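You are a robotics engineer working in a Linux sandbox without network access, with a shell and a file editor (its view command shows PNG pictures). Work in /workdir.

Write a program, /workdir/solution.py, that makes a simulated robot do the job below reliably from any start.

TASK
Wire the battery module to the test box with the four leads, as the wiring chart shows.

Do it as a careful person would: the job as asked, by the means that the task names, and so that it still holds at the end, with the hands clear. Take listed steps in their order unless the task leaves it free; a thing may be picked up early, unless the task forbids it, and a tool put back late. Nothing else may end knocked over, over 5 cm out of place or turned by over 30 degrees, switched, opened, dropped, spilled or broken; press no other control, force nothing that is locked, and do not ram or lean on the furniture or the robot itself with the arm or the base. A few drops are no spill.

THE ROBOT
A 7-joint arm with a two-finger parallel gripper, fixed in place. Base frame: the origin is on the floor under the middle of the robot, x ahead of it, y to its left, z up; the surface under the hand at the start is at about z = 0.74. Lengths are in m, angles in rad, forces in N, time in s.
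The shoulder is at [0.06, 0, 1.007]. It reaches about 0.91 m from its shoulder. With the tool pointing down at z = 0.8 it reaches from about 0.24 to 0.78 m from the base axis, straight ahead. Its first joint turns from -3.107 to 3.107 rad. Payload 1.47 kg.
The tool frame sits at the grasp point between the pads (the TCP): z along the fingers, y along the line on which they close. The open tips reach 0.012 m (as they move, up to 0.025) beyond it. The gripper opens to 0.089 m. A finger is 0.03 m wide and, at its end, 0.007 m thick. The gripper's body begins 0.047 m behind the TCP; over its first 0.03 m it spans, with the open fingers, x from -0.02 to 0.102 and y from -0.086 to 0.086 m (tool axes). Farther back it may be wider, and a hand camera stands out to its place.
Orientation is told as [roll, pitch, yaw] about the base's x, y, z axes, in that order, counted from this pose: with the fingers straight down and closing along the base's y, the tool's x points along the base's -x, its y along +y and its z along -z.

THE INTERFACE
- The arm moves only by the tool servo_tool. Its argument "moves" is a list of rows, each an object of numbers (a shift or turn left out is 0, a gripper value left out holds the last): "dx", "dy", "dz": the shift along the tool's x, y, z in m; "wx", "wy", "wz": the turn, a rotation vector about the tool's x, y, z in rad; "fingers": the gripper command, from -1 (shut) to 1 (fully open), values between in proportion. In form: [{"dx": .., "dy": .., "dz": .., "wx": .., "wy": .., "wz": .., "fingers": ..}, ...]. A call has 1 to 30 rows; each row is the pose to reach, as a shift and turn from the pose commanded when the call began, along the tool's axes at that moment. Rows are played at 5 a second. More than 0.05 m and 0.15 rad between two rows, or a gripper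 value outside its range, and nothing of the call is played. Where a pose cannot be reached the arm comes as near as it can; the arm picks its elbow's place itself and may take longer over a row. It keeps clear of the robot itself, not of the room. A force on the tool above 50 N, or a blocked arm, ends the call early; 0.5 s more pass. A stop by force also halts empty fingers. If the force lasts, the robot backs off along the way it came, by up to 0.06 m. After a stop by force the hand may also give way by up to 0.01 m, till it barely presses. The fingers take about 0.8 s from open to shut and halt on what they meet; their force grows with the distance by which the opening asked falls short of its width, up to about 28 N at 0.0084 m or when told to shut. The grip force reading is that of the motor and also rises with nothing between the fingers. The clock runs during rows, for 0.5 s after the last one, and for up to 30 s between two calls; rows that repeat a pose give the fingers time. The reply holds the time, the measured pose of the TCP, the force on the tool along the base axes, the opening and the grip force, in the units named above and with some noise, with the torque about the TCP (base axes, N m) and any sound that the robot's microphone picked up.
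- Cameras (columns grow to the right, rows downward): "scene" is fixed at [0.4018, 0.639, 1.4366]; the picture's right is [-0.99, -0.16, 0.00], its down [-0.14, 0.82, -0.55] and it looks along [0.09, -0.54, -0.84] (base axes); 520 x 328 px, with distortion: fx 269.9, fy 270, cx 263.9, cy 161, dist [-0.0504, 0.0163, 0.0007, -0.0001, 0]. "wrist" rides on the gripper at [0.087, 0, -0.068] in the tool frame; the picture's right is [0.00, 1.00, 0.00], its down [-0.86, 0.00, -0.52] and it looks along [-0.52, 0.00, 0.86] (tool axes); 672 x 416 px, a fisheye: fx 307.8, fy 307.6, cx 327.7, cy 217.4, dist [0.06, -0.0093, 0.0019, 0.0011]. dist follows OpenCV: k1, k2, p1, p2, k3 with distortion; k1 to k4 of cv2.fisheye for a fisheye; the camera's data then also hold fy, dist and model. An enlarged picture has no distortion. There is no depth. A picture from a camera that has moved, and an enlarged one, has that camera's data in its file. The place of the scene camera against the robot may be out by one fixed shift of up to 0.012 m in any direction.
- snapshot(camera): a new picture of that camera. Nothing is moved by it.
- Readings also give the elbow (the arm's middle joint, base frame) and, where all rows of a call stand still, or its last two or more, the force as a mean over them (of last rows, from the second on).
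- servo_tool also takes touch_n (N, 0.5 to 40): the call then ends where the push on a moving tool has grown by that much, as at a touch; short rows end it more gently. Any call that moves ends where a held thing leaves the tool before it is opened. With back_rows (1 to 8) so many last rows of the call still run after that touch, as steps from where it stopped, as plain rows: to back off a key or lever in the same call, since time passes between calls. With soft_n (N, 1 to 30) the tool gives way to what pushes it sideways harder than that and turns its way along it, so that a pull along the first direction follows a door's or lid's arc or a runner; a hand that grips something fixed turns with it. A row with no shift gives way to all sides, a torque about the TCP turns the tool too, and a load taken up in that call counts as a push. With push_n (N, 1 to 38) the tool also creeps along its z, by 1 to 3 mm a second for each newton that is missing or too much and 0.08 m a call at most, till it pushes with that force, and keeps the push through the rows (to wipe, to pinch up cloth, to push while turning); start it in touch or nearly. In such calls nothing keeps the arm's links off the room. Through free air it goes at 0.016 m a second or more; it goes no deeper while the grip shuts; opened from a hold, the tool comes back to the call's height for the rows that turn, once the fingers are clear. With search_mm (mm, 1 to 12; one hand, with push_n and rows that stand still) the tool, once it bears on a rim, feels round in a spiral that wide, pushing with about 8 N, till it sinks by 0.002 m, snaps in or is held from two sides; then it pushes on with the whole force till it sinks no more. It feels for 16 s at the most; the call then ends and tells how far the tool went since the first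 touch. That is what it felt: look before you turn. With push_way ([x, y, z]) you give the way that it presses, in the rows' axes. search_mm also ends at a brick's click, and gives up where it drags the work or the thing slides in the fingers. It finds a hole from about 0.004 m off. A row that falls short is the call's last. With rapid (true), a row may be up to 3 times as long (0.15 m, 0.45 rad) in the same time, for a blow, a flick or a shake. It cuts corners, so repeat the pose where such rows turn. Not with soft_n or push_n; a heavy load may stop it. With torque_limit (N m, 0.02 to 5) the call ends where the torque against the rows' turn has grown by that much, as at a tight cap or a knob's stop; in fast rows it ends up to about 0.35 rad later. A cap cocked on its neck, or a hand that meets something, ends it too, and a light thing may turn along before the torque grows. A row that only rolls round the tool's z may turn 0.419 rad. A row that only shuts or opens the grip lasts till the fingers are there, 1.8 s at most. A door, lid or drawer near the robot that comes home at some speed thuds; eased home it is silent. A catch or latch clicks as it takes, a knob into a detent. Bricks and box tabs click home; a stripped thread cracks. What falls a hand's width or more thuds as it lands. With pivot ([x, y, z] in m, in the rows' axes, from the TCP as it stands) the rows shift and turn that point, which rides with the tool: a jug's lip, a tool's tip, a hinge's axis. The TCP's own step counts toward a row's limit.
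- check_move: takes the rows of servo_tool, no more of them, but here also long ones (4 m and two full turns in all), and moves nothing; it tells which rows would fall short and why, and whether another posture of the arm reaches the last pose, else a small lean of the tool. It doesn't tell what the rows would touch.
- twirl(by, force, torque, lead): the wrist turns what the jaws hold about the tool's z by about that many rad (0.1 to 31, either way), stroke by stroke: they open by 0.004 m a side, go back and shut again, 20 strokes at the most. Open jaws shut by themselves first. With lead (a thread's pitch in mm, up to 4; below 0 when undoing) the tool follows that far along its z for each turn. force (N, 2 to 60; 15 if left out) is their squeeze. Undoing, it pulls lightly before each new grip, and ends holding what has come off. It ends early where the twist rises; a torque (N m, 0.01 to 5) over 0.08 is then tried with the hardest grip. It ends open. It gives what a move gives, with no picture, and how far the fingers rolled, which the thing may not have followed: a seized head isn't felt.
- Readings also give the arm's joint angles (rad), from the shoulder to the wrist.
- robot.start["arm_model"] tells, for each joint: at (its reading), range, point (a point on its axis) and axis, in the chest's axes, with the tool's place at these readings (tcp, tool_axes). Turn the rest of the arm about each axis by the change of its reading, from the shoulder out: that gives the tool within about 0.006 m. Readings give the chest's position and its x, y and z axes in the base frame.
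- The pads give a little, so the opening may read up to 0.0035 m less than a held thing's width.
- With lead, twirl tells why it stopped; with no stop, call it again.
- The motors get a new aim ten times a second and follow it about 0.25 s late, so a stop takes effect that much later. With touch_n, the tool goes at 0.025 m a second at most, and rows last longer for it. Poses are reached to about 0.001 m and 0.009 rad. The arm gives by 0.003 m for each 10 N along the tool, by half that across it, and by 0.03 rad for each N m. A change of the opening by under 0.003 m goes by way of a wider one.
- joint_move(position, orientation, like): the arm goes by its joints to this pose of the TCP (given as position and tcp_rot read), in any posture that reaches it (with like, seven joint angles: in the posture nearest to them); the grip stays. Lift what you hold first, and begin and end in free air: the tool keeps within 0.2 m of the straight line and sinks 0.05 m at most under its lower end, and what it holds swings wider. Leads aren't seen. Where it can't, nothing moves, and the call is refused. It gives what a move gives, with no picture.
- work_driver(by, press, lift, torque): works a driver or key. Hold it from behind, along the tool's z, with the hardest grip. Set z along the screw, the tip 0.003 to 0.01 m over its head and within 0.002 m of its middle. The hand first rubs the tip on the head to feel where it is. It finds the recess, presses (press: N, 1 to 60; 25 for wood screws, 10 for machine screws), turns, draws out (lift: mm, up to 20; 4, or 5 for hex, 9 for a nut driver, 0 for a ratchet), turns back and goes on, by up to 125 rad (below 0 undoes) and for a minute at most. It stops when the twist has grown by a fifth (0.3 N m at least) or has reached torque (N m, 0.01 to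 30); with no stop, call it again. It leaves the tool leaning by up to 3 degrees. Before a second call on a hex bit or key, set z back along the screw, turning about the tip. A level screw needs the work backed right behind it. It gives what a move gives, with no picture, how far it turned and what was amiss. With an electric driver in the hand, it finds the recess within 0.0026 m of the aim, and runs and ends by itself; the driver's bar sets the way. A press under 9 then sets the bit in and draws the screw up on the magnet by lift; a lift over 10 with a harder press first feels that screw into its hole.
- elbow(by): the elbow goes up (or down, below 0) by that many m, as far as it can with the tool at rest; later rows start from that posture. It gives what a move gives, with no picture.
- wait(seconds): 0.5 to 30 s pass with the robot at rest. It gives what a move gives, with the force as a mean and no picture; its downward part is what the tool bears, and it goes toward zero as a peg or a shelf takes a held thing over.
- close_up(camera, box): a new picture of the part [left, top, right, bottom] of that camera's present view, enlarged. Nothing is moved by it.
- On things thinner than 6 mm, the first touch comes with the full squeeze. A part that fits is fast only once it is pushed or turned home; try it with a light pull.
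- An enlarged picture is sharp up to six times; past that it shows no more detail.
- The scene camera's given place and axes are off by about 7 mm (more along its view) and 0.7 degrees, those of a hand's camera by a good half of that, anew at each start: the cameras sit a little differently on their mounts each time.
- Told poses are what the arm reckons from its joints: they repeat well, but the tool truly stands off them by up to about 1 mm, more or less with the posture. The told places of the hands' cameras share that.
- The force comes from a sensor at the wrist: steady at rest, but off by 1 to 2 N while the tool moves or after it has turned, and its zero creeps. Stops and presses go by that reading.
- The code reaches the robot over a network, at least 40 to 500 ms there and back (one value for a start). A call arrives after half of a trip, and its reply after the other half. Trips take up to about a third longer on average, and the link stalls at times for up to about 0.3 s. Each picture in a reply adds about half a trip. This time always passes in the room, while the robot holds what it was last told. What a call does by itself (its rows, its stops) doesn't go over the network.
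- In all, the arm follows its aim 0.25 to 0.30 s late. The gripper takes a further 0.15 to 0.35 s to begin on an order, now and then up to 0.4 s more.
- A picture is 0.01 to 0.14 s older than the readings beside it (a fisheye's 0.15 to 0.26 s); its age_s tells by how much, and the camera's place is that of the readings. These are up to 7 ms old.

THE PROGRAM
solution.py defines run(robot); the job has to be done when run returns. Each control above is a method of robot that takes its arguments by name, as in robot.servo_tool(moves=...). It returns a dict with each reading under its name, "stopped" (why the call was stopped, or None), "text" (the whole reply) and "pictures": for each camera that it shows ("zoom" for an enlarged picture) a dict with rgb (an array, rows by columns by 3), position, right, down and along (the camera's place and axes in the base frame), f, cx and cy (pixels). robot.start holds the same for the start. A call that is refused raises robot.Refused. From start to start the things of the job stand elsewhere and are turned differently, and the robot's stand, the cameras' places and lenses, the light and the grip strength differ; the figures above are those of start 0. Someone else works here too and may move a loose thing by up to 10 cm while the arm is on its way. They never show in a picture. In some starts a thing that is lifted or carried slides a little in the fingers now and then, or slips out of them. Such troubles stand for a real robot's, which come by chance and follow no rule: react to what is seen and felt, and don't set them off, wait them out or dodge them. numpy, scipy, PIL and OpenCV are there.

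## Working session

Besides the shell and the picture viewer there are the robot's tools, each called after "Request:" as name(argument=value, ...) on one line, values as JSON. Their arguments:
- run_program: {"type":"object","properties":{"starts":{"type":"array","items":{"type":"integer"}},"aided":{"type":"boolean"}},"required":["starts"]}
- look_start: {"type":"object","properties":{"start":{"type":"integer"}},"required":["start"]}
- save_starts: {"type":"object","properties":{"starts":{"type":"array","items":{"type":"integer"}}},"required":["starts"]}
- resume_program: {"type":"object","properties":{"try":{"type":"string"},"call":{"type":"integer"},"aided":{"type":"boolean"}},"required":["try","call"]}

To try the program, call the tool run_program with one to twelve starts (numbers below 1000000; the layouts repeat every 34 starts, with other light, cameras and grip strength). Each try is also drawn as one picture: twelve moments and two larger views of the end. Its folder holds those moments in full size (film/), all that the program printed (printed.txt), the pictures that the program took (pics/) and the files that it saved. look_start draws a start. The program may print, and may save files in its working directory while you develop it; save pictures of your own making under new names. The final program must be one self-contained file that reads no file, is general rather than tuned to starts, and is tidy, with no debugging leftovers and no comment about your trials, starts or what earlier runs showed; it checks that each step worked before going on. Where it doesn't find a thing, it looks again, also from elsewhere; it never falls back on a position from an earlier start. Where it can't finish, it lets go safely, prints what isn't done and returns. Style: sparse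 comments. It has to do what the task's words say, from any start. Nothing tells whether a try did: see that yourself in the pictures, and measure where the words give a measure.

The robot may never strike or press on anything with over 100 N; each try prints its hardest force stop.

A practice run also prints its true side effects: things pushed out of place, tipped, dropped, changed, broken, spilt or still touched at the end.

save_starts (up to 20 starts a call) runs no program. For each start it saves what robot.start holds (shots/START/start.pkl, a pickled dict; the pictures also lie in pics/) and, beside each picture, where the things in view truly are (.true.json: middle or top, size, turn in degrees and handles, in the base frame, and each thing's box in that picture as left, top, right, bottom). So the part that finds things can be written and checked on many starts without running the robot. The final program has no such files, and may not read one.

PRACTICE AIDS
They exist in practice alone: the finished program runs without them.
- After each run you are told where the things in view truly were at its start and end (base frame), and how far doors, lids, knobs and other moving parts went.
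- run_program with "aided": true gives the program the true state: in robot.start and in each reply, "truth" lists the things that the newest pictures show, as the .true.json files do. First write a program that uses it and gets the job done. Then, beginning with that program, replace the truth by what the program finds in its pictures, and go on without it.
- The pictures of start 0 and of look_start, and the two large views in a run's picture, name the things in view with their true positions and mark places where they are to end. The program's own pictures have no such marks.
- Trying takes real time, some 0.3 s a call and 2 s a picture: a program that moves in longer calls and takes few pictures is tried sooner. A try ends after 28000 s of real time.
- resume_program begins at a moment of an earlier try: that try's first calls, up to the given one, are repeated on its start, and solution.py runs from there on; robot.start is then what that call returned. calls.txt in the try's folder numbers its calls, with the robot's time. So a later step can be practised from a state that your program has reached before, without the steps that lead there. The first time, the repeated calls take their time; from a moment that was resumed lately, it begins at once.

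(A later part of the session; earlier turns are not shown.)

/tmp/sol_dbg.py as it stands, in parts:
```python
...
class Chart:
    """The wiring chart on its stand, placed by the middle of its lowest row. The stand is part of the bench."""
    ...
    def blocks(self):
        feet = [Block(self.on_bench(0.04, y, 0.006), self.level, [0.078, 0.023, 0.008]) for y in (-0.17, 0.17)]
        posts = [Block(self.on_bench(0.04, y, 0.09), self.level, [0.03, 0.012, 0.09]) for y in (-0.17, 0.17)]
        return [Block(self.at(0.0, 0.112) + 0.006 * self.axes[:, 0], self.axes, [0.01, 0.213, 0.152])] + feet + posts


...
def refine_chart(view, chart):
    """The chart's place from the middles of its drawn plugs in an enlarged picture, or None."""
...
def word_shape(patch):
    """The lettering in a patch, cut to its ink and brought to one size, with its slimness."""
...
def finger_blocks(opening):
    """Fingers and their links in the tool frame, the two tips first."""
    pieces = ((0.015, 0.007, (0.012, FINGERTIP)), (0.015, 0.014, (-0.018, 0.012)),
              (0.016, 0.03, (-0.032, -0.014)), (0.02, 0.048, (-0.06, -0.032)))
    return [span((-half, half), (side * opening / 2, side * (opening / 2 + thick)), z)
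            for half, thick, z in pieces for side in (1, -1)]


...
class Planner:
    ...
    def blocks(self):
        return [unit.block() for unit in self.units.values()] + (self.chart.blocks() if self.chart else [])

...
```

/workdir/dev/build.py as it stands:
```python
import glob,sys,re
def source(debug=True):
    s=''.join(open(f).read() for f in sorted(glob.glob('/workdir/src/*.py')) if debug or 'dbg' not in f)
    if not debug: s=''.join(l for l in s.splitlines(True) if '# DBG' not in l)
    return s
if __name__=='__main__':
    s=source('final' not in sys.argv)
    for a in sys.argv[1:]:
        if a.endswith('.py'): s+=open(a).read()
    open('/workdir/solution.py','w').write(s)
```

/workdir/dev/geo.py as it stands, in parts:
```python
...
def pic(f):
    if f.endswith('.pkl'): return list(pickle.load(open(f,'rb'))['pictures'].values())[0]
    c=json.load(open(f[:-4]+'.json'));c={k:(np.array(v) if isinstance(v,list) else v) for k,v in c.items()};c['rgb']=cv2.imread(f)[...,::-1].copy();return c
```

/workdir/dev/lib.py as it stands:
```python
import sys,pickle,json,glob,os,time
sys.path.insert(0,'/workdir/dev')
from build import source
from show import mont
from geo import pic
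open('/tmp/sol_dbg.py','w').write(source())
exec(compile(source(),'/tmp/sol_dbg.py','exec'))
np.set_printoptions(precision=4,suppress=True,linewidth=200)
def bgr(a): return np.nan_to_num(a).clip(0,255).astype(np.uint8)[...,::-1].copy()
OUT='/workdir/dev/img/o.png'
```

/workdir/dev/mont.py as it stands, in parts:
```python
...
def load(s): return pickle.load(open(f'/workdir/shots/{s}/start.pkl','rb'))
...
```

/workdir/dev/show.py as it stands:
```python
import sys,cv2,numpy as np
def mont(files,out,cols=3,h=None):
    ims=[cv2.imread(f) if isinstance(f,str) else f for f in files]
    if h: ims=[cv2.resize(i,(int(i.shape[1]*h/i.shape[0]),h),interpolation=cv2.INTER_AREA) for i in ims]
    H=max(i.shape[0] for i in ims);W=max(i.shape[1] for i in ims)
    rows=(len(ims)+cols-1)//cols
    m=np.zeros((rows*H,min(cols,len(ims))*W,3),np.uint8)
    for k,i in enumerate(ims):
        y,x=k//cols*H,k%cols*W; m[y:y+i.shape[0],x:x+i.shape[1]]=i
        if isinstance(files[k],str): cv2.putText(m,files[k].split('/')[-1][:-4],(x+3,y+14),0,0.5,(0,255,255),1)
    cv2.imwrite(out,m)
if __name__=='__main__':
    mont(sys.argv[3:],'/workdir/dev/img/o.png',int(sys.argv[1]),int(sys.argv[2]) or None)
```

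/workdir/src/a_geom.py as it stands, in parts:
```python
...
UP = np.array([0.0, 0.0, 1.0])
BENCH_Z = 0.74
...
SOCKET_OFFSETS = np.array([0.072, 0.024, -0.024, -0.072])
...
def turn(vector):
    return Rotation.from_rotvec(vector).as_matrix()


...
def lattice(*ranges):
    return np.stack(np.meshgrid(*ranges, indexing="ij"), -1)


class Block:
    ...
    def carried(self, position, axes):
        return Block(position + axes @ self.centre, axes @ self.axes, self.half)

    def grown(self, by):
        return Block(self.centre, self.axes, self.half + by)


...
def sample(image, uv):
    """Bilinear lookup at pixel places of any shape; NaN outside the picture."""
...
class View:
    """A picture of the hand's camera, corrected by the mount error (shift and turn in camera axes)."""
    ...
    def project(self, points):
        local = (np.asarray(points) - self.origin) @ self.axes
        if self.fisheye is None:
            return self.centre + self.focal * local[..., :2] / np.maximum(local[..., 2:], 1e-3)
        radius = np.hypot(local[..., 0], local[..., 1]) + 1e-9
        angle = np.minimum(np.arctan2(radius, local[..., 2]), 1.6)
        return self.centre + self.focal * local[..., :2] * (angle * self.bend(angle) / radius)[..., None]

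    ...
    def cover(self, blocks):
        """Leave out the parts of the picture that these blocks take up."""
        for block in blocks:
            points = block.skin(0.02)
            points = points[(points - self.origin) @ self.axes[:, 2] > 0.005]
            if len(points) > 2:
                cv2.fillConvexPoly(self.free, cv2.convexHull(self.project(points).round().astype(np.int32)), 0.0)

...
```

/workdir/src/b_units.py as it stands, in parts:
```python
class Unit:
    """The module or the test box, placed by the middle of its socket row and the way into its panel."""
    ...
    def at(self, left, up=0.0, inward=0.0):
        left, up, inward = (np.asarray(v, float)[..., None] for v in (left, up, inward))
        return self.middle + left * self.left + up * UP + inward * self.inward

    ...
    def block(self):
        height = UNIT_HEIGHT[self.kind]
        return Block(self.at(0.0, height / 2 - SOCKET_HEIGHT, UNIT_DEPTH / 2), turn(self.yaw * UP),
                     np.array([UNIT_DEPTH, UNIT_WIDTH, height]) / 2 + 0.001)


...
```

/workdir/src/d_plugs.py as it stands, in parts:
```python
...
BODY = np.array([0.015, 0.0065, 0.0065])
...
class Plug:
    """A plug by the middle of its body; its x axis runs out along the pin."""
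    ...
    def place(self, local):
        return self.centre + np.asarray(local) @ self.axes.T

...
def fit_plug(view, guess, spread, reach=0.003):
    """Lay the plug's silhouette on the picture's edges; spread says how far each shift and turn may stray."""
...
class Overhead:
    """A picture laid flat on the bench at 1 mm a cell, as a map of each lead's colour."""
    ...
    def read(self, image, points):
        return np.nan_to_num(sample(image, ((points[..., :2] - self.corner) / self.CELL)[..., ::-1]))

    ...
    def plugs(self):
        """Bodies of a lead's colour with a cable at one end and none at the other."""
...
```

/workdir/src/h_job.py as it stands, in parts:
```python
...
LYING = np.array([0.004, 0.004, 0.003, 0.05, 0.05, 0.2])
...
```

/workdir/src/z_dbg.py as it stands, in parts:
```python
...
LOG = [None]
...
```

```bash
cd /workdir && cat >> dev/lib.py <<'E'
class Run:
    def __init__(s,n):
        s.dir=sorted(glob.glob(f'/workdir/runs/{n}*'))[0] if not str(n).startswith('/') else n
        s.rec=pickle.load(open(s.dir+'/records.pkl','rb'))
        s.files=sorted((f for f in glob.glob(s.dir+'/pics/*.png') if not os.path.basename(f).startswith('000_')),key=lambda f:int(os.path.basename(f).split('_')[0]))
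    def view(s,k,mount=None): return View(pic(s.files[k]),s.rec[k]['mount'] if mount is None else mount)
    def units(s,k): return {n:Unit(n,*v) for n,v in s.rec[k]['units'].items()}
    def chart(s,k): c=s.rec[k]['chart'];return Chart(c[0],c[1],0,c[2]-BENCH_Z-0.1325)
    def hand(s,k): r=s.rec[k];return [b.carried(r['position'],r['axes']).grown(0.002) for b in finger_blocks(r['opening'])]
    def covered(s,k):
        v=s.view(k);U=s.units(k);r=s.rec[k]
        seats=[Plug(c,U[n].at(SOCKET_OFFSETS[r['wiring'][c,n]],0,-BODY[0]),turn(U[n].yaw*UP)).block() for c,n in r['plugged']]
        v.cover(s.hand(k)+[b.grown(0.002) for b in [u.block() for u in U.values()]+s.chart(k).blocks()+seats]);return v
    def held(s,k): r=s.rec[k];return Plug(*r['held']).carried(r['position'],r['axes'])
    def im(s,k,g=0.7):
        im=bgr(255*(s.view(k).rgb/255)**g);cv2.putText(im,str(k),(4,26),0,0.9,(0,255,255),2);return im
def outline(im,v,p,col=(0,255,0)):
    for u in v.project(p.place(p.outline(v)[0])): cv2.circle(im,tuple(np.round(u*4).astype(int).tolist()),6,col,-1,cv2.LINE_AA,2)
E
cat > dev/pics.py <<'E'
exec(open('/workdir/dev/lib.py').read())
r=Run(sys.argv[1]);mont([r.im(int(k)) for k in sys.argv[4:]],OUT,int(sys.argv[2]),int(sys.argv[3]))
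E
python3 - <<'E'
exec(open('/workdir/dev/lib.py').read())
r=Run('011');ims=[r.im(1)]
for k in (25,26):
    v=r.covered(k);o=Overhead(v,r.chart(k));im=r.im(k);im[v.free==0]//=2
    for p in o.plugs():
        outline(im,v,p,(0,0,255));q=fit_plug(v,p,LYING,0.0015);outline(im,v,q);print(p.centre,q.centre,q.quality)
    ims.append(im)
im=r.im(27);v=r.view(27);v.cover(r.hand(27));im[v.free==0]//=2;ims.append(im)
ims.append(r.im(3))
v=r.view(1,r.rec[9]['mount']);ch=refine_chart(v,r.chart(9));sh=[]
for side,k in((1,3),(-1,6)):
    U=r.units(9)['module' if side>0 else 'box']
    if (k==3)!=(r.view(3).origin[1]>0) : pass
    for row in Chart.ROWS:
        grid = lattice(np.arange(0.019, -0.019, -0.0006), np.arange(0.043, -0.043, -0.0006))
        P=sample(v.rgb, v.project(ch.at(side*Chart.WORD + grid[..., 1], row + grid[..., 0])));w=word_shape(P)
        sh.append(np.hstack([bgr(P),cv2.resize(bgr(np.dstack([w[0]*255]*3)),(144,64))]));print(round(w[1],2),end=' ')
ims.append(np.vstack(sh))
mont(ims,OUT,3,520)
E
```

```text
[0.7394 0.3353 0.7431] [0.7412 0.3348 0.7403] 1.0
[0.6063 0.38   0.7445] [0.6068 0.3798 0.7438] 0.974025974025974
[0.6254 0.4199 0.7456] [0.6272 0.4198 0.7429] 1.0
chart fit [0.8431 -0.0007 0.0034 -0.0028] 8 0.4825
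1.06 1.04 1.54 0.02 0.92 1.42 0.72 0.77 
```

View /workdir/dev/img/o.png

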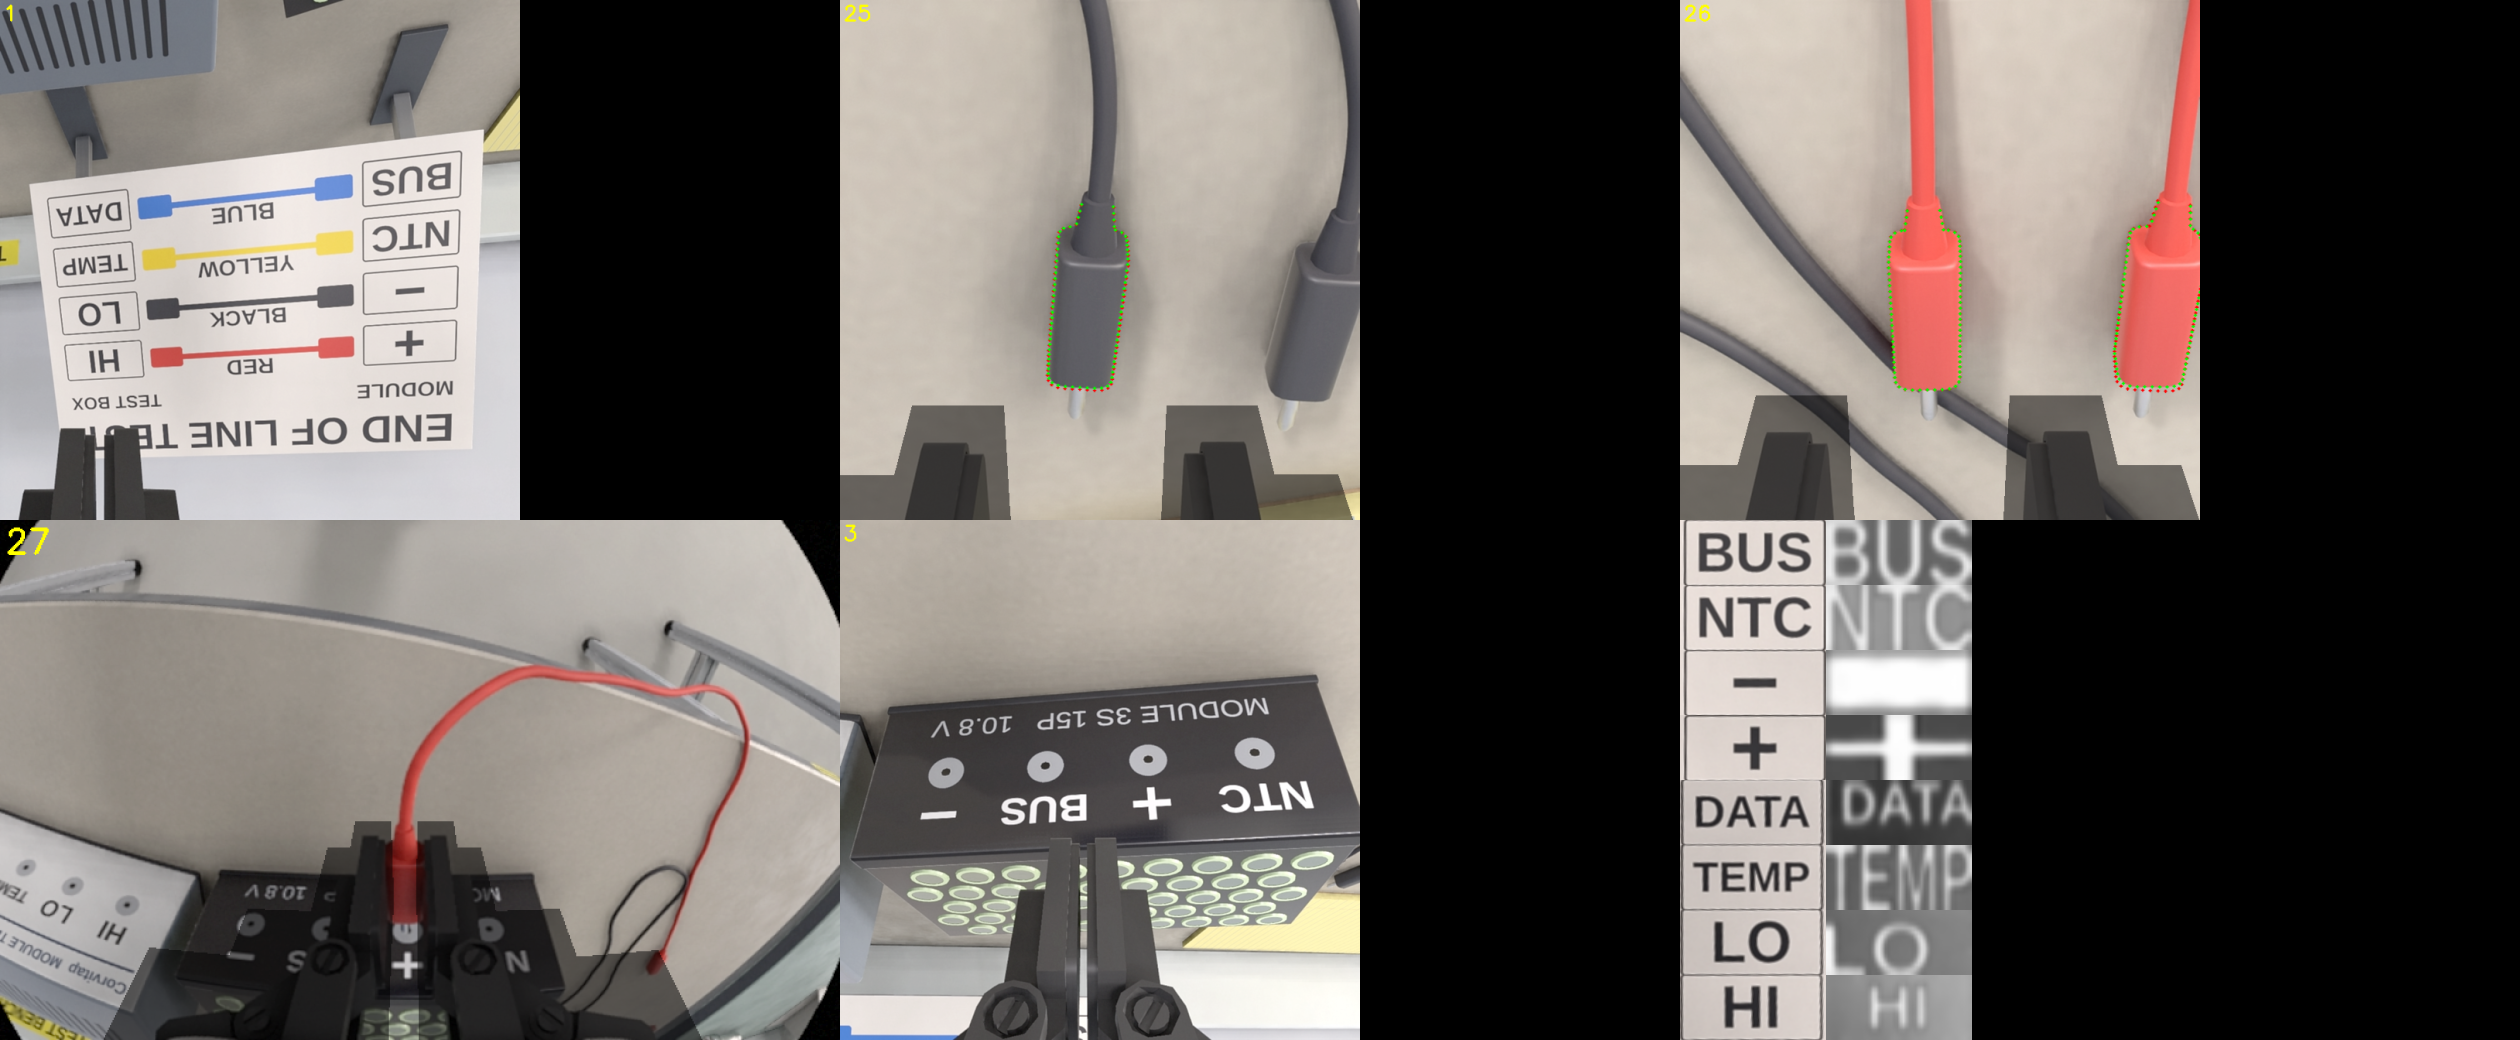

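```bash
cd /workdir && grep -A1 PIC runs/011_start5/log.txt | grep -B1 '^scan' | grep -c PIC; python3 - <<'E'
exec(open('/workdir/dev/lib.py').read())
LOG[0]=open('/dev/null','w')
r=Run('011');cases=[]
for k in range(25,len(r.rec)):
    if 'zoom' in r.files[k] and 'held' not in r.rec[k]:
        v=r.covered(k)
        for p in Overhead(v,r.chart(k)).plugs():
            if abs(v.project(p.centre)[0]-336)<120: p.centre[2]=0.7465;p.axes=turn(p.yaw*UP);cases.append((v,p))
print(len(cases))
def shell(L,W,rad,bev):
    A=Plug.ARC;a=A+np.arange(16)%4*np.pi/6
    sec=lambda W,rad:(W-rad)*np.sqrt(2)*np.c_[np.cos(A+np.pi/4),np.sin(A+np.pi/4)]+rad*np.c_[np.cos(a),np.sin(a)]
    return np.r_[np.c_[np.full(16,L),sec(W,rad)],np.c_[np.full(16,-L),sec(W,rad)]]
for L,W,rad in((15,6.5,2.8),(14.5,6.5,2.8),(14.5,6.5,3.5),(14.3,6.5,3.2),(14.5,6.4,3.2)):
    Plug.SHELL=shell(L/1e3,W/1e3,rad/1e3,0)
    out=[fit_plug(v,p,np.array([.004,.004,.01,.02,.005,.2]),0.0015) for v,p in cases]
    print(L,W,rad,' '.join(f'{p.colour[:3]}{(p.centre[2]-.7465)*1e3:.1f}/{p.quality:.2f}' for p in out))
ims=[]
for k in (27,28):
    v=r.view(k);q=r.rec[k]
    g=lattice([0.015],np.arange(-0.08,0.08,0.00025),np.arange(0.035,-0.07,-0.00025))[0].transpose(1,0,2)
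    im=bgr(255*(sample(v.rgb,v.project(q['position']+g@q['axes'].T))/255)**0.5)
    im[20::40,::4]=(0,255,0);im[::4,::40]=(0,255,0);ims.append(im);print(q['opening'])
mont(ims,OUT,2)
E
```

```text
27
14
15 6.5 2.8 bla-6.6/0.99 red-3.6/0.97 red-4.4/1.00 red-3.9/0.97 bla-6.4/0.83 blu-4.4/1.00 blu-2.5/0.94 blu1.9/0.61 blu15.6/0.58 blu-3.2/0.94 blu-3.2/0.96 blu-3.1/0.94 yel-4.6/1.00 blu-3.2/0.94
14.5 6.5 2.8 bla-4.3/0.99 red-2.2/0.99 red-2.3/0.97 red-2.6/1.00 bla-4.2/0.82 blu-2.9/1.00 blu-1.3/0.99 blu2.3/0.58 blu15.5/0.60 blu-2.1/1.00 blu-2.0/1.00 blu-2.1/1.00 yel-3.0/1.00 blu-2.1/1.00
14.5 6.5 3.5 bla-3.0/0.98 red-1.3/1.00 red-0.2/1.00 red-1.8/1.00 bla-2.7/0.86 blu-1.9/1.00 blu-0.7/1.00 blu3.6/0.55 blu2.2/0.45 blu-1.3/1.00 blu-1.2/1.00 blu-1.3/1.00 yel-1.9/1.00 blu-1.3/1.00
14.3 6.5 3.2 bla-2.7/0.98 red-1.0/0.99 red-0.2/0.99 red-1.5/0.99 bla-2.5/0.85 blu-1.7/0.99 blu-0.3/1.00 blu3.1/0.53 blu3.7/0.41 blu-1.1/0.99 blu-1.0/1.00 blu-1.1/1.00 yel-1.8/1.00 blu-1.0/0.99
14.5 6.4 3.2 bla-2.3/0.98 red-0.5/0.99 red0.2/1.00 red-0.9/1.00 bla-2.1/0.85 blu-1.0/1.00 blu-0.0/1.00 blu5.3/0.55 blu2.2/0.47 blu-0.5/1.00 blu-0.4/1.00 blu-0.4/1.00 yel-1.1/1.00 blu-0.4/1.00
0.0129
0.0259
```

View /workdir/dev/img/o.png

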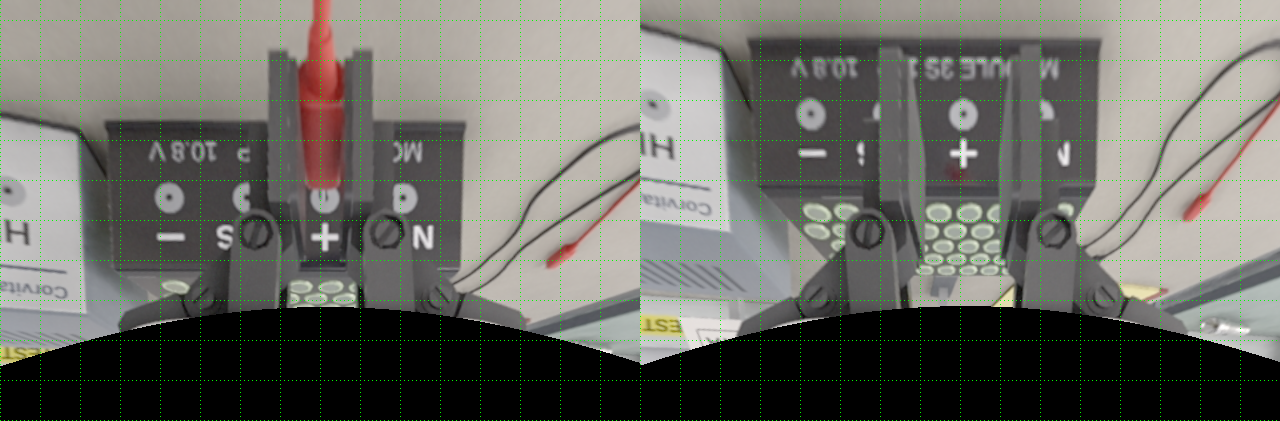

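```bash
cd /workdir; wc -l src/*.py; cat dev/build.py; cat src/a_geom.py src/b_units.py
```

```text
  138 src/a_geom.py
  161 src/b_units.py
  118 src/c_chart.py
  171 src/d_plugs.py
   31 src/e_hand.py
  108 src/f_arm.py
  155 src/g_plan.py
  411 src/h_job.py
   35 src/z_dbg.py
 1328 total
import glob,sys,re
def source(debug=True):
    s=''.join(open(f).read() for f in sorted(glob.glob('/workdir/src/*.py')) if debug or 'dbg' not in f)
    if not debug: s=''.join(l for l in s.splitlines(True) if '# DBG' not in l)
    return s
if __name__=='__main__':
    s=source('final' not in sys.argv)
    for a in sys.argv[1:]:
        if a.endswith('.py'): s+=open(a).read()
    open('/workdir/solution.py','w').write(s)
"""Wire the battery module to the test box with the four leads, as the chart shows."""
import collections
import contextlib
import functools
import itertools

import cv2
import numpy as np
from scipy import ndimage
from scipy.optimize import least_squares
from scipy.sparse.csgraph import shortest_path
from scipy.spatial.transform import Rotation

UP = np.array([0.0, 0.0, 1.0])
BENCH_Z = 0.74

# Both units have the same footprint and socket row; offsets run left to right as the robot sees them.
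UNIT_WIDTH, UNIT_DEPTH = 0.22, 0.13
UNIT_HEIGHT = {"module": 0.088, "box": 0.115}
SOCKET_OFFSETS = np.array([0.072, 0.024, -0.024, -0.072])
SOCKET_HEIGHT, DISC_RADIUS = 0.045, 0.009


def heading(yaw):
    return np.array([np.cos(yaw), np.sin(yaw), 0.0])


def wrap(angle):
    return (angle + np.pi) % (2 * np.pi) - np.pi


def turn(vector):
    return Rotation.from_rotvec(vector).as_matrix()


def angle_between(axes, other):
    """The turn, about the first axes, that leads to the other."""
    return Rotation.from_matrix(axes.T @ other).as_rotvec()


def tool_axes(yaw, lean=0.0, roll=0.0):
    """Fingers down, camera looking along yaw; a positive lean swings the fingertips that way."""
    return Rotation.from_euler("ZXY", [yaw, roll, -lean]).as_matrix() @ np.diag([-1.0, 1.0, -1.0])


def lattice(*ranges):
    return np.stack(np.meshgrid(*ranges, indexing="ij"), -1)


class Block:
    """A box in space."""

    def __init__(self, centre, axes, half):
        self.centre, self.axes, self.half = np.array(centre, float), np.array(axes, float), np.array(half, float)

    def gap(self, points):
        """Distance of points from the surface, below zero inside."""
        beyond = np.abs((points - self.centre) @ self.axes) - self.half
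        return np.linalg.norm(np.maximum(beyond, 0), axis=-1) + np.minimum(beyond.max(-1), 0)

    def skin(self, spacing):
        cells = lattice(*(np.linspace(-1, 1, int(2 * h / spacing) + 2) for h in self.half)).reshape(-1, 3)
        return self.centre + (cells[np.abs(cells).max(1) == 1] * self.half) @ self.axes.T

    def carried(self, position, axes):
        return Block(position + axes @ self.centre, axes @ self.axes, self.half)

    def grown(self, by):
        return Block(self.centre, self.axes, self.half + by)


def clearance(points, blocks):
    return min((block.gap(points).min() for block in blocks), default=1.0)


def sample(image, uv):
    """Bilinear lookup at pixel places of any shape; NaN outside the picture."""
    flat = np.asarray(uv, np.float32).reshape(-1, 2)
    count = len(flat)
    flat = np.vstack([flat, np.zeros((-count % 1024, 2), np.float32)]).reshape(-1, 1024, 2)
    out = cv2.remap(image, flat, None, cv2.INTER_LINEAR, borderMode=cv2.BORDER_CONSTANT, borderValue=(np.nan,) * 4)
    return out.reshape(-1, *image.shape[2:])[:count].reshape(*np.shape(uv)[:-1], *image.shape[2:])


class View:
    """A picture of the hand's camera, corrected by the mount error (shift and turn in camera axes)."""

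    def __init__(self, picture, mount=np.zeros(6)):
        self.rgb = picture["rgb"].astype(np.float32)
        self.log = np.log(self.rgb.mean(2) + 6.0)
        self.size = np.array(self.rgb.shape[1::-1])
        self.focal = np.array([picture["f"], picture.get("fy", picture["f"])])
        self.centre = np.array([picture["cx"], picture["cy"]])
        self.fisheye = picture["dist"] if picture.get("model") == "fisheye" else None
        self.told_origin = np.array(picture["position"], float)
        self.told_axes = Rotation.from_matrix(np.array([picture[k] for k in ("right", "down", "along")]).T).as_matrix()
        self.free = np.ones(self.log.shape, np.float32)
        self.remount(mount)

    def remount(self, mount):
        self.origin = self.told_origin + self.told_axes @ mount[:3]
        self.axes = self.told_axes @ turn(mount[3:])

    def bend(self, angle):
        return np.polyval([*self.fisheye[::-1], 1.0], angle ** 2)

    def project(self, points):
        local = (np.asarray(points) - self.origin) @ self.axes
        if self.fisheye is None:
            return self.centre + self.focal * local[..., :2] / np.maximum(local[..., 2:], 1e-3)
        radius = np.hypot(local[..., 0], local[..., 1]) + 1e-9
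        angle = np.minimum(np.arctan2(radius, local[..., 2]), 1.6)
        return self.centre + self.focal * local[..., :2] * (angle * self.bend(angle) / radius)[..., None]

    def rays(self, uv):
        flat = (np.asarray(uv, float) - self.centre) / self.focal
        radius = np.linalg.norm(flat, axis=-1, keepdims=True) + 1e-9
        angle = np.arctan(radius)
        if self.fisheye is not None:
            for _ in range(10):
                angle = radius / self.bend(angle)
        return np.concatenate([flat / radius * np.sin(angle), np.cos(angle)], -1) @ self.axes.T

    def meet(self, uv, point, normal):
        """Where the rays through these pixels meet a plane."""
        rays = self.rays(uv)
        return self.origin + rays * (((point - self.origin) @ normal) / (rays @ normal))[..., None]

    def cover(self, blocks):
        """Leave out the parts of the picture that these blocks take up."""
        for block in blocks:
            points = block.skin(0.02)
            points = points[(points - self.origin) @ self.axes[:, 2] > 0.005]
            if len(points) > 2:
                cv2.fillConvexPoly(self.free, cv2.convexHull(self.project(points).round().astype(np.int32)), 0.0)

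    def shows(self, points):
        return sample(self.free, self.project(points)) > 0.99


class Unit:
    """The module or the test box, placed by the middle of its socket row and the way into its panel."""

    def __init__(self, kind, middle, yaw):
        self.kind, self.middle, self.yaw = kind, np.array(middle, float), float(yaw)
        self.face = None

    @property
    def inward(self):
        return heading(self.yaw)

    @property
    def left(self):
        return heading(self.yaw + np.pi / 2)

    def at(self, left, up=0.0, inward=0.0):
        left, up, inward = (np.asarray(v, float)[..., None] for v in (left, up, inward))
        return self.middle + left * self.left + up * UP + inward * self.inward

    def sockets(self):
        return self.at(SOCKET_OFFSETS)

    def block(self):
        height = UNIT_HEIGHT[self.kind]
        return Block(self.at(0.0, height / 2 - SOCKET_HEIGHT, UNIT_DEPTH / 2), turn(self.yaw * UP),
                     np.array([UNIT_DEPTH, UNIT_WIDTH, height]) / 2 + 0.001)


def find_units(view, chart):
    """Rows of four ringed holes: light rings on a dark panel are the module, dark on light the box."""
    spot = cv2.GaussianBlur(view.log, (0, 0), 2.2) - cv2.GaussianBlur(view.log, (0, 0), 0.9)
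    rows, cols = np.nonzero((spot == ndimage.maximum_filter(spot, 3)) & (spot > 0.01))
    near = np.stack(np.meshgrid([-1, 0, 1], [-1, 0, 1]), -1).reshape(-1, 2) + np.c_[cols, rows][:, None]
    weight = np.nan_to_num(np.maximum(sample(spot, near) - 0.5 * spot[rows, cols][:, None], 0)) + 1e-9
    uv = (near * weight[..., None]).sum(1) / weight.sum(1)[:, None]
    holes = view.meet(uv, (BENCH_Z + SOCKET_HEIGHT) * UP, UP)
    keep = (chart.bench_margin(holes) > 0.03) & (holes[:, 0] < chart.origin[0] - 0.1)
    holes = holes[keep][np.argsort(-spot[rows, cols][keep])[:700]]
    span = holes[:, None] - holes[None]
    length = np.linalg.norm(span, axis=-1)
    first, last = np.nonzero((np.abs(length - np.ptp(SOCKET_OFFSETS)) < 0.009) & (span[..., 1] > 0.4 * length))
    if not len(first):
        return {}
    left = span[first, last] / length[first, last][:, None]
    centres = holes[first][:, None] - span[first, last][:, None] * np.linspace(0, 1, 4)[:, None]
    angle = np.arange(8) * np.pi / 4
    ring = (left[:, None] * np.cos(angle)[:, None] + UP * np.sin(angle)[:, None])[:, None]
    hole = sample(view.log, view.project(centres))
    disc, outside = (sample(view.log, view.project(centres[:, :, None] + r * ring)) for r in (0.0058, 0.0122))
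    disc, outside = np.sort(disc), np.sort(outside)
    depth = disc[..., 1] - hole
    contrast = {"module": (disc[..., 1] - outside[..., -2]) / 3, "box": outside[..., 1] - disc[..., -2]}
    found = {}
    for kind, step in contrast.items():
        marks = np.nan_to_num(np.minimum(step, depth), nan=-1.0)
        score = (marks.min(1) + marks.mean(1)) / 2
        best = np.argmax(score)
        note("unit", kind, score[best], marks[best].min(), centres[best].mean(0))  # DBG
        if marks[best].min() > 0.02 and score[best] > {"module": 0.24, "box": 0.06}[kind]:
            found[kind] = Unit(kind, centres[best].mean(0), np.arctan2(-left[best, 0], left[best, 1]))
    return found


def find_disc(view, unit, index, reach=0.004):
    """The pixel of a socket's middle, from the rim of its ring, or None."""
    sign = 1.0 if unit.kind == "box" else -1.0
    angle = np.linspace(0, 2 * np.pi, 72, endpoint=False)
    way = np.c_[np.cos(angle), np.sin(angle)]
    radii = DISC_RADIUS + np.arange(-0.002, 0.00201, 0.0001)
    grey = cv2.GaussianBlur(view.rgb.mean(2), (0, 0), 0.8)

    def look(image, places):
        return sample(image, view.project(unit.at(places[..., 0], places[..., 1])))

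    steps = np.arange(-reach, reach + 1e-6, 0.0007)
    tries = np.stack(np.meshgrid(steps, steps), -1).reshape(-1, 1, 2) + [SOCKET_OFFSETS[index], 0.0]
    inner, outer = (look(view.log, tries + way[::3] * (DISC_RADIUS + d)) for d in (-0.001, 0.001))
    centre = tries[np.argmax(np.nan_to_num(np.clip(sign * (outer - inner), -0.2, 0.2)).mean(1)), 0]
    for _ in range(2):
        slope = np.nan_to_num(sign * np.diff(look(grey, centre + way[:, None] * radii[:, None]), axis=1))
        peak = ndimage.uniform_filter1d(slope, 3, axis=1).max(1, keepdims=True)
        weight = np.maximum(slope - 0.5 * peak, 0) + 1e-9
        rim = (weight * (radii[1:] + radii[:-1]) / 2).sum(1) / weight.sum(1)
        basis = np.c_[way, np.ones(len(way))]
        good = peak[:, 0] > 0.4 * np.percentile(peak, 75)
        for limit in (0.0008, 0.0004, 0.0003):
            if good.sum() < 40:
                return None
            fit = np.linalg.lstsq(basis[good], rim[good], rcond=None)[0]
            good = np.abs(basis @ fit - rim) < limit
        centre = centre + fit[:2]
    if good.sum() < 45 or abs(fit[2] - DISC_RADIUS) > 0.0008:
        return None
    return view.project(unit.at(*centre))


def adjust(units, sightings, mount, free_mount):
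    """Fit the units' places, and the camera's mount if asked, to (view, kind, socket, pixel) sightings."""
    start = np.concatenate([mount] + [[*unit.middle, unit.yaw] for unit in units])
    loose = np.array([0.003, 0.003, 0.007] + [0.006] * 3) * (1.0 if free_mount else 1e-4)

    def misfit(values):
        for k, unit in enumerate(units):
            unit.middle, unit.yaw = values[6 + 4 * k:9 + 4 * k].copy(), values[9 + 4 * k]
        places = {unit.kind: unit.sockets() for unit in units}
        for view in {s[0] for s in sightings}:
            view.remount(values[:6])
        errors = [np.cross(view.rays(pixel), places[kind][k] - view.origin) / 0.0008 for view, kind, k, pixel in sightings]
        heights = [np.arcsinh((unit.middle[2] - BENCH_Z - SOCKET_HEIGHT) / 0.001) for unit in units]
        return np.concatenate(errors + [heights, (values[:6] - (0 if free_mount else mount)) / loose])

    values = least_squares(misfit, start, x_scale=0.001, max_nfev=40).x
    return values[:6], 0.0008 * np.sqrt(np.mean(misfit(values)[:3 * len(sightings)] ** 2))


def find_hole(view, unit, index):
    """A socket's hole on the panel's plane, seen from close by, or None."""
    grid = lattice(np.arange(-0.012, 0.012, 0.0002), np.arange(-0.012, 0.012, 0.0002))
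    points = unit.at(SOCKET_OFFSETS[index] + grid[..., 0], grid[..., 1])
    shade = cv2.GaussianBlur(np.nan_to_num(sample(view.log, view.project(points))), (0, 0), 1.5)
    radius = np.linalg.norm(lattice(np.arange(-20, 21), np.arange(-20, 21)), axis=-1) * 0.0002
    ring, core = (radius > 0.003) & (radius < 0.004), radius < 0.0013
    contrast = (cv2.erode(shade, ring.astype(np.uint8)) - cv2.filter2D(shade, -1, core / core.sum()))[20:-20, 20:-20]
    row, col = np.unravel_index(np.argmax(contrast), contrast.shape)
    if contrast[row, col] < 0.25:
        return None
    around = shade[row:row + 41, col:col + 41]
    dark = (around < (np.median(around[ring]) + around[core].mean()) / 2) & (radius < 0.0035)
    return points[row:row + 41, col:col + 41][dark].mean(0)


LABEL_BAND = lattice(np.arange(-0.096, 0.097, 0.003), np.arange(0.011, 0.037, 0.004)).reshape(-1, 2)


def label_band(view, unit, poses):
    """The lettering over the sockets, blurred, as it shows for each shift (inward, left) and turn of the unit."""
    blur = 0.0017 * view.focal[0] / np.linalg.norm(unit.middle - view.origin)
    image = np.where(view.free > 0, cv2.GaussianBlur(view.rgb.mean(2), (0, 0), blur), np.float32(np.nan))
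    left, turned = LABEL_BAND[:, 0], poses[:, 2:]
    return sample(image, view.project(unit.at(poses[:, 1:2] + left * np.cos(turned), LABEL_BAND[:, 1],
                                              poses[:, :1] - left * np.sin(turned))))


def match_panel(view, unit, searches):
    """The shift and turn at which the unit's lettering fits best, and how well."""
    best = np.zeros(3)
    for far, step, angle, angle_step in searches:
        steps = np.arange(-far, far + 1e-6, step)
        poses = best + lattice(steps, steps, np.arange(-angle, angle + 1e-6, angle_step)).reshape(-1, 3)
        scores = []
        for part in np.array_split(poses, len(poses) // 4000 + 1):
            seen = label_band(view, unit, part)
            valid = ~np.isnan(seen + unit.face)
            count = valid.sum(1, keepdims=True) + 1e-9
            a, b = (np.where(valid, v - np.where(valid, v, 0).sum(1, keepdims=True) / count, 0) for v in (seen, unit.face))
            scores.append((a * b).sum(1) / np.sqrt((a * a).sum(1) * (b * b).sum(1) + 1.0) * (valid.mean(1) > 0.35))
        scores = np.concatenate(scores)
        best = poses[np.argmax(scores)]
    return best, scores.max()
```

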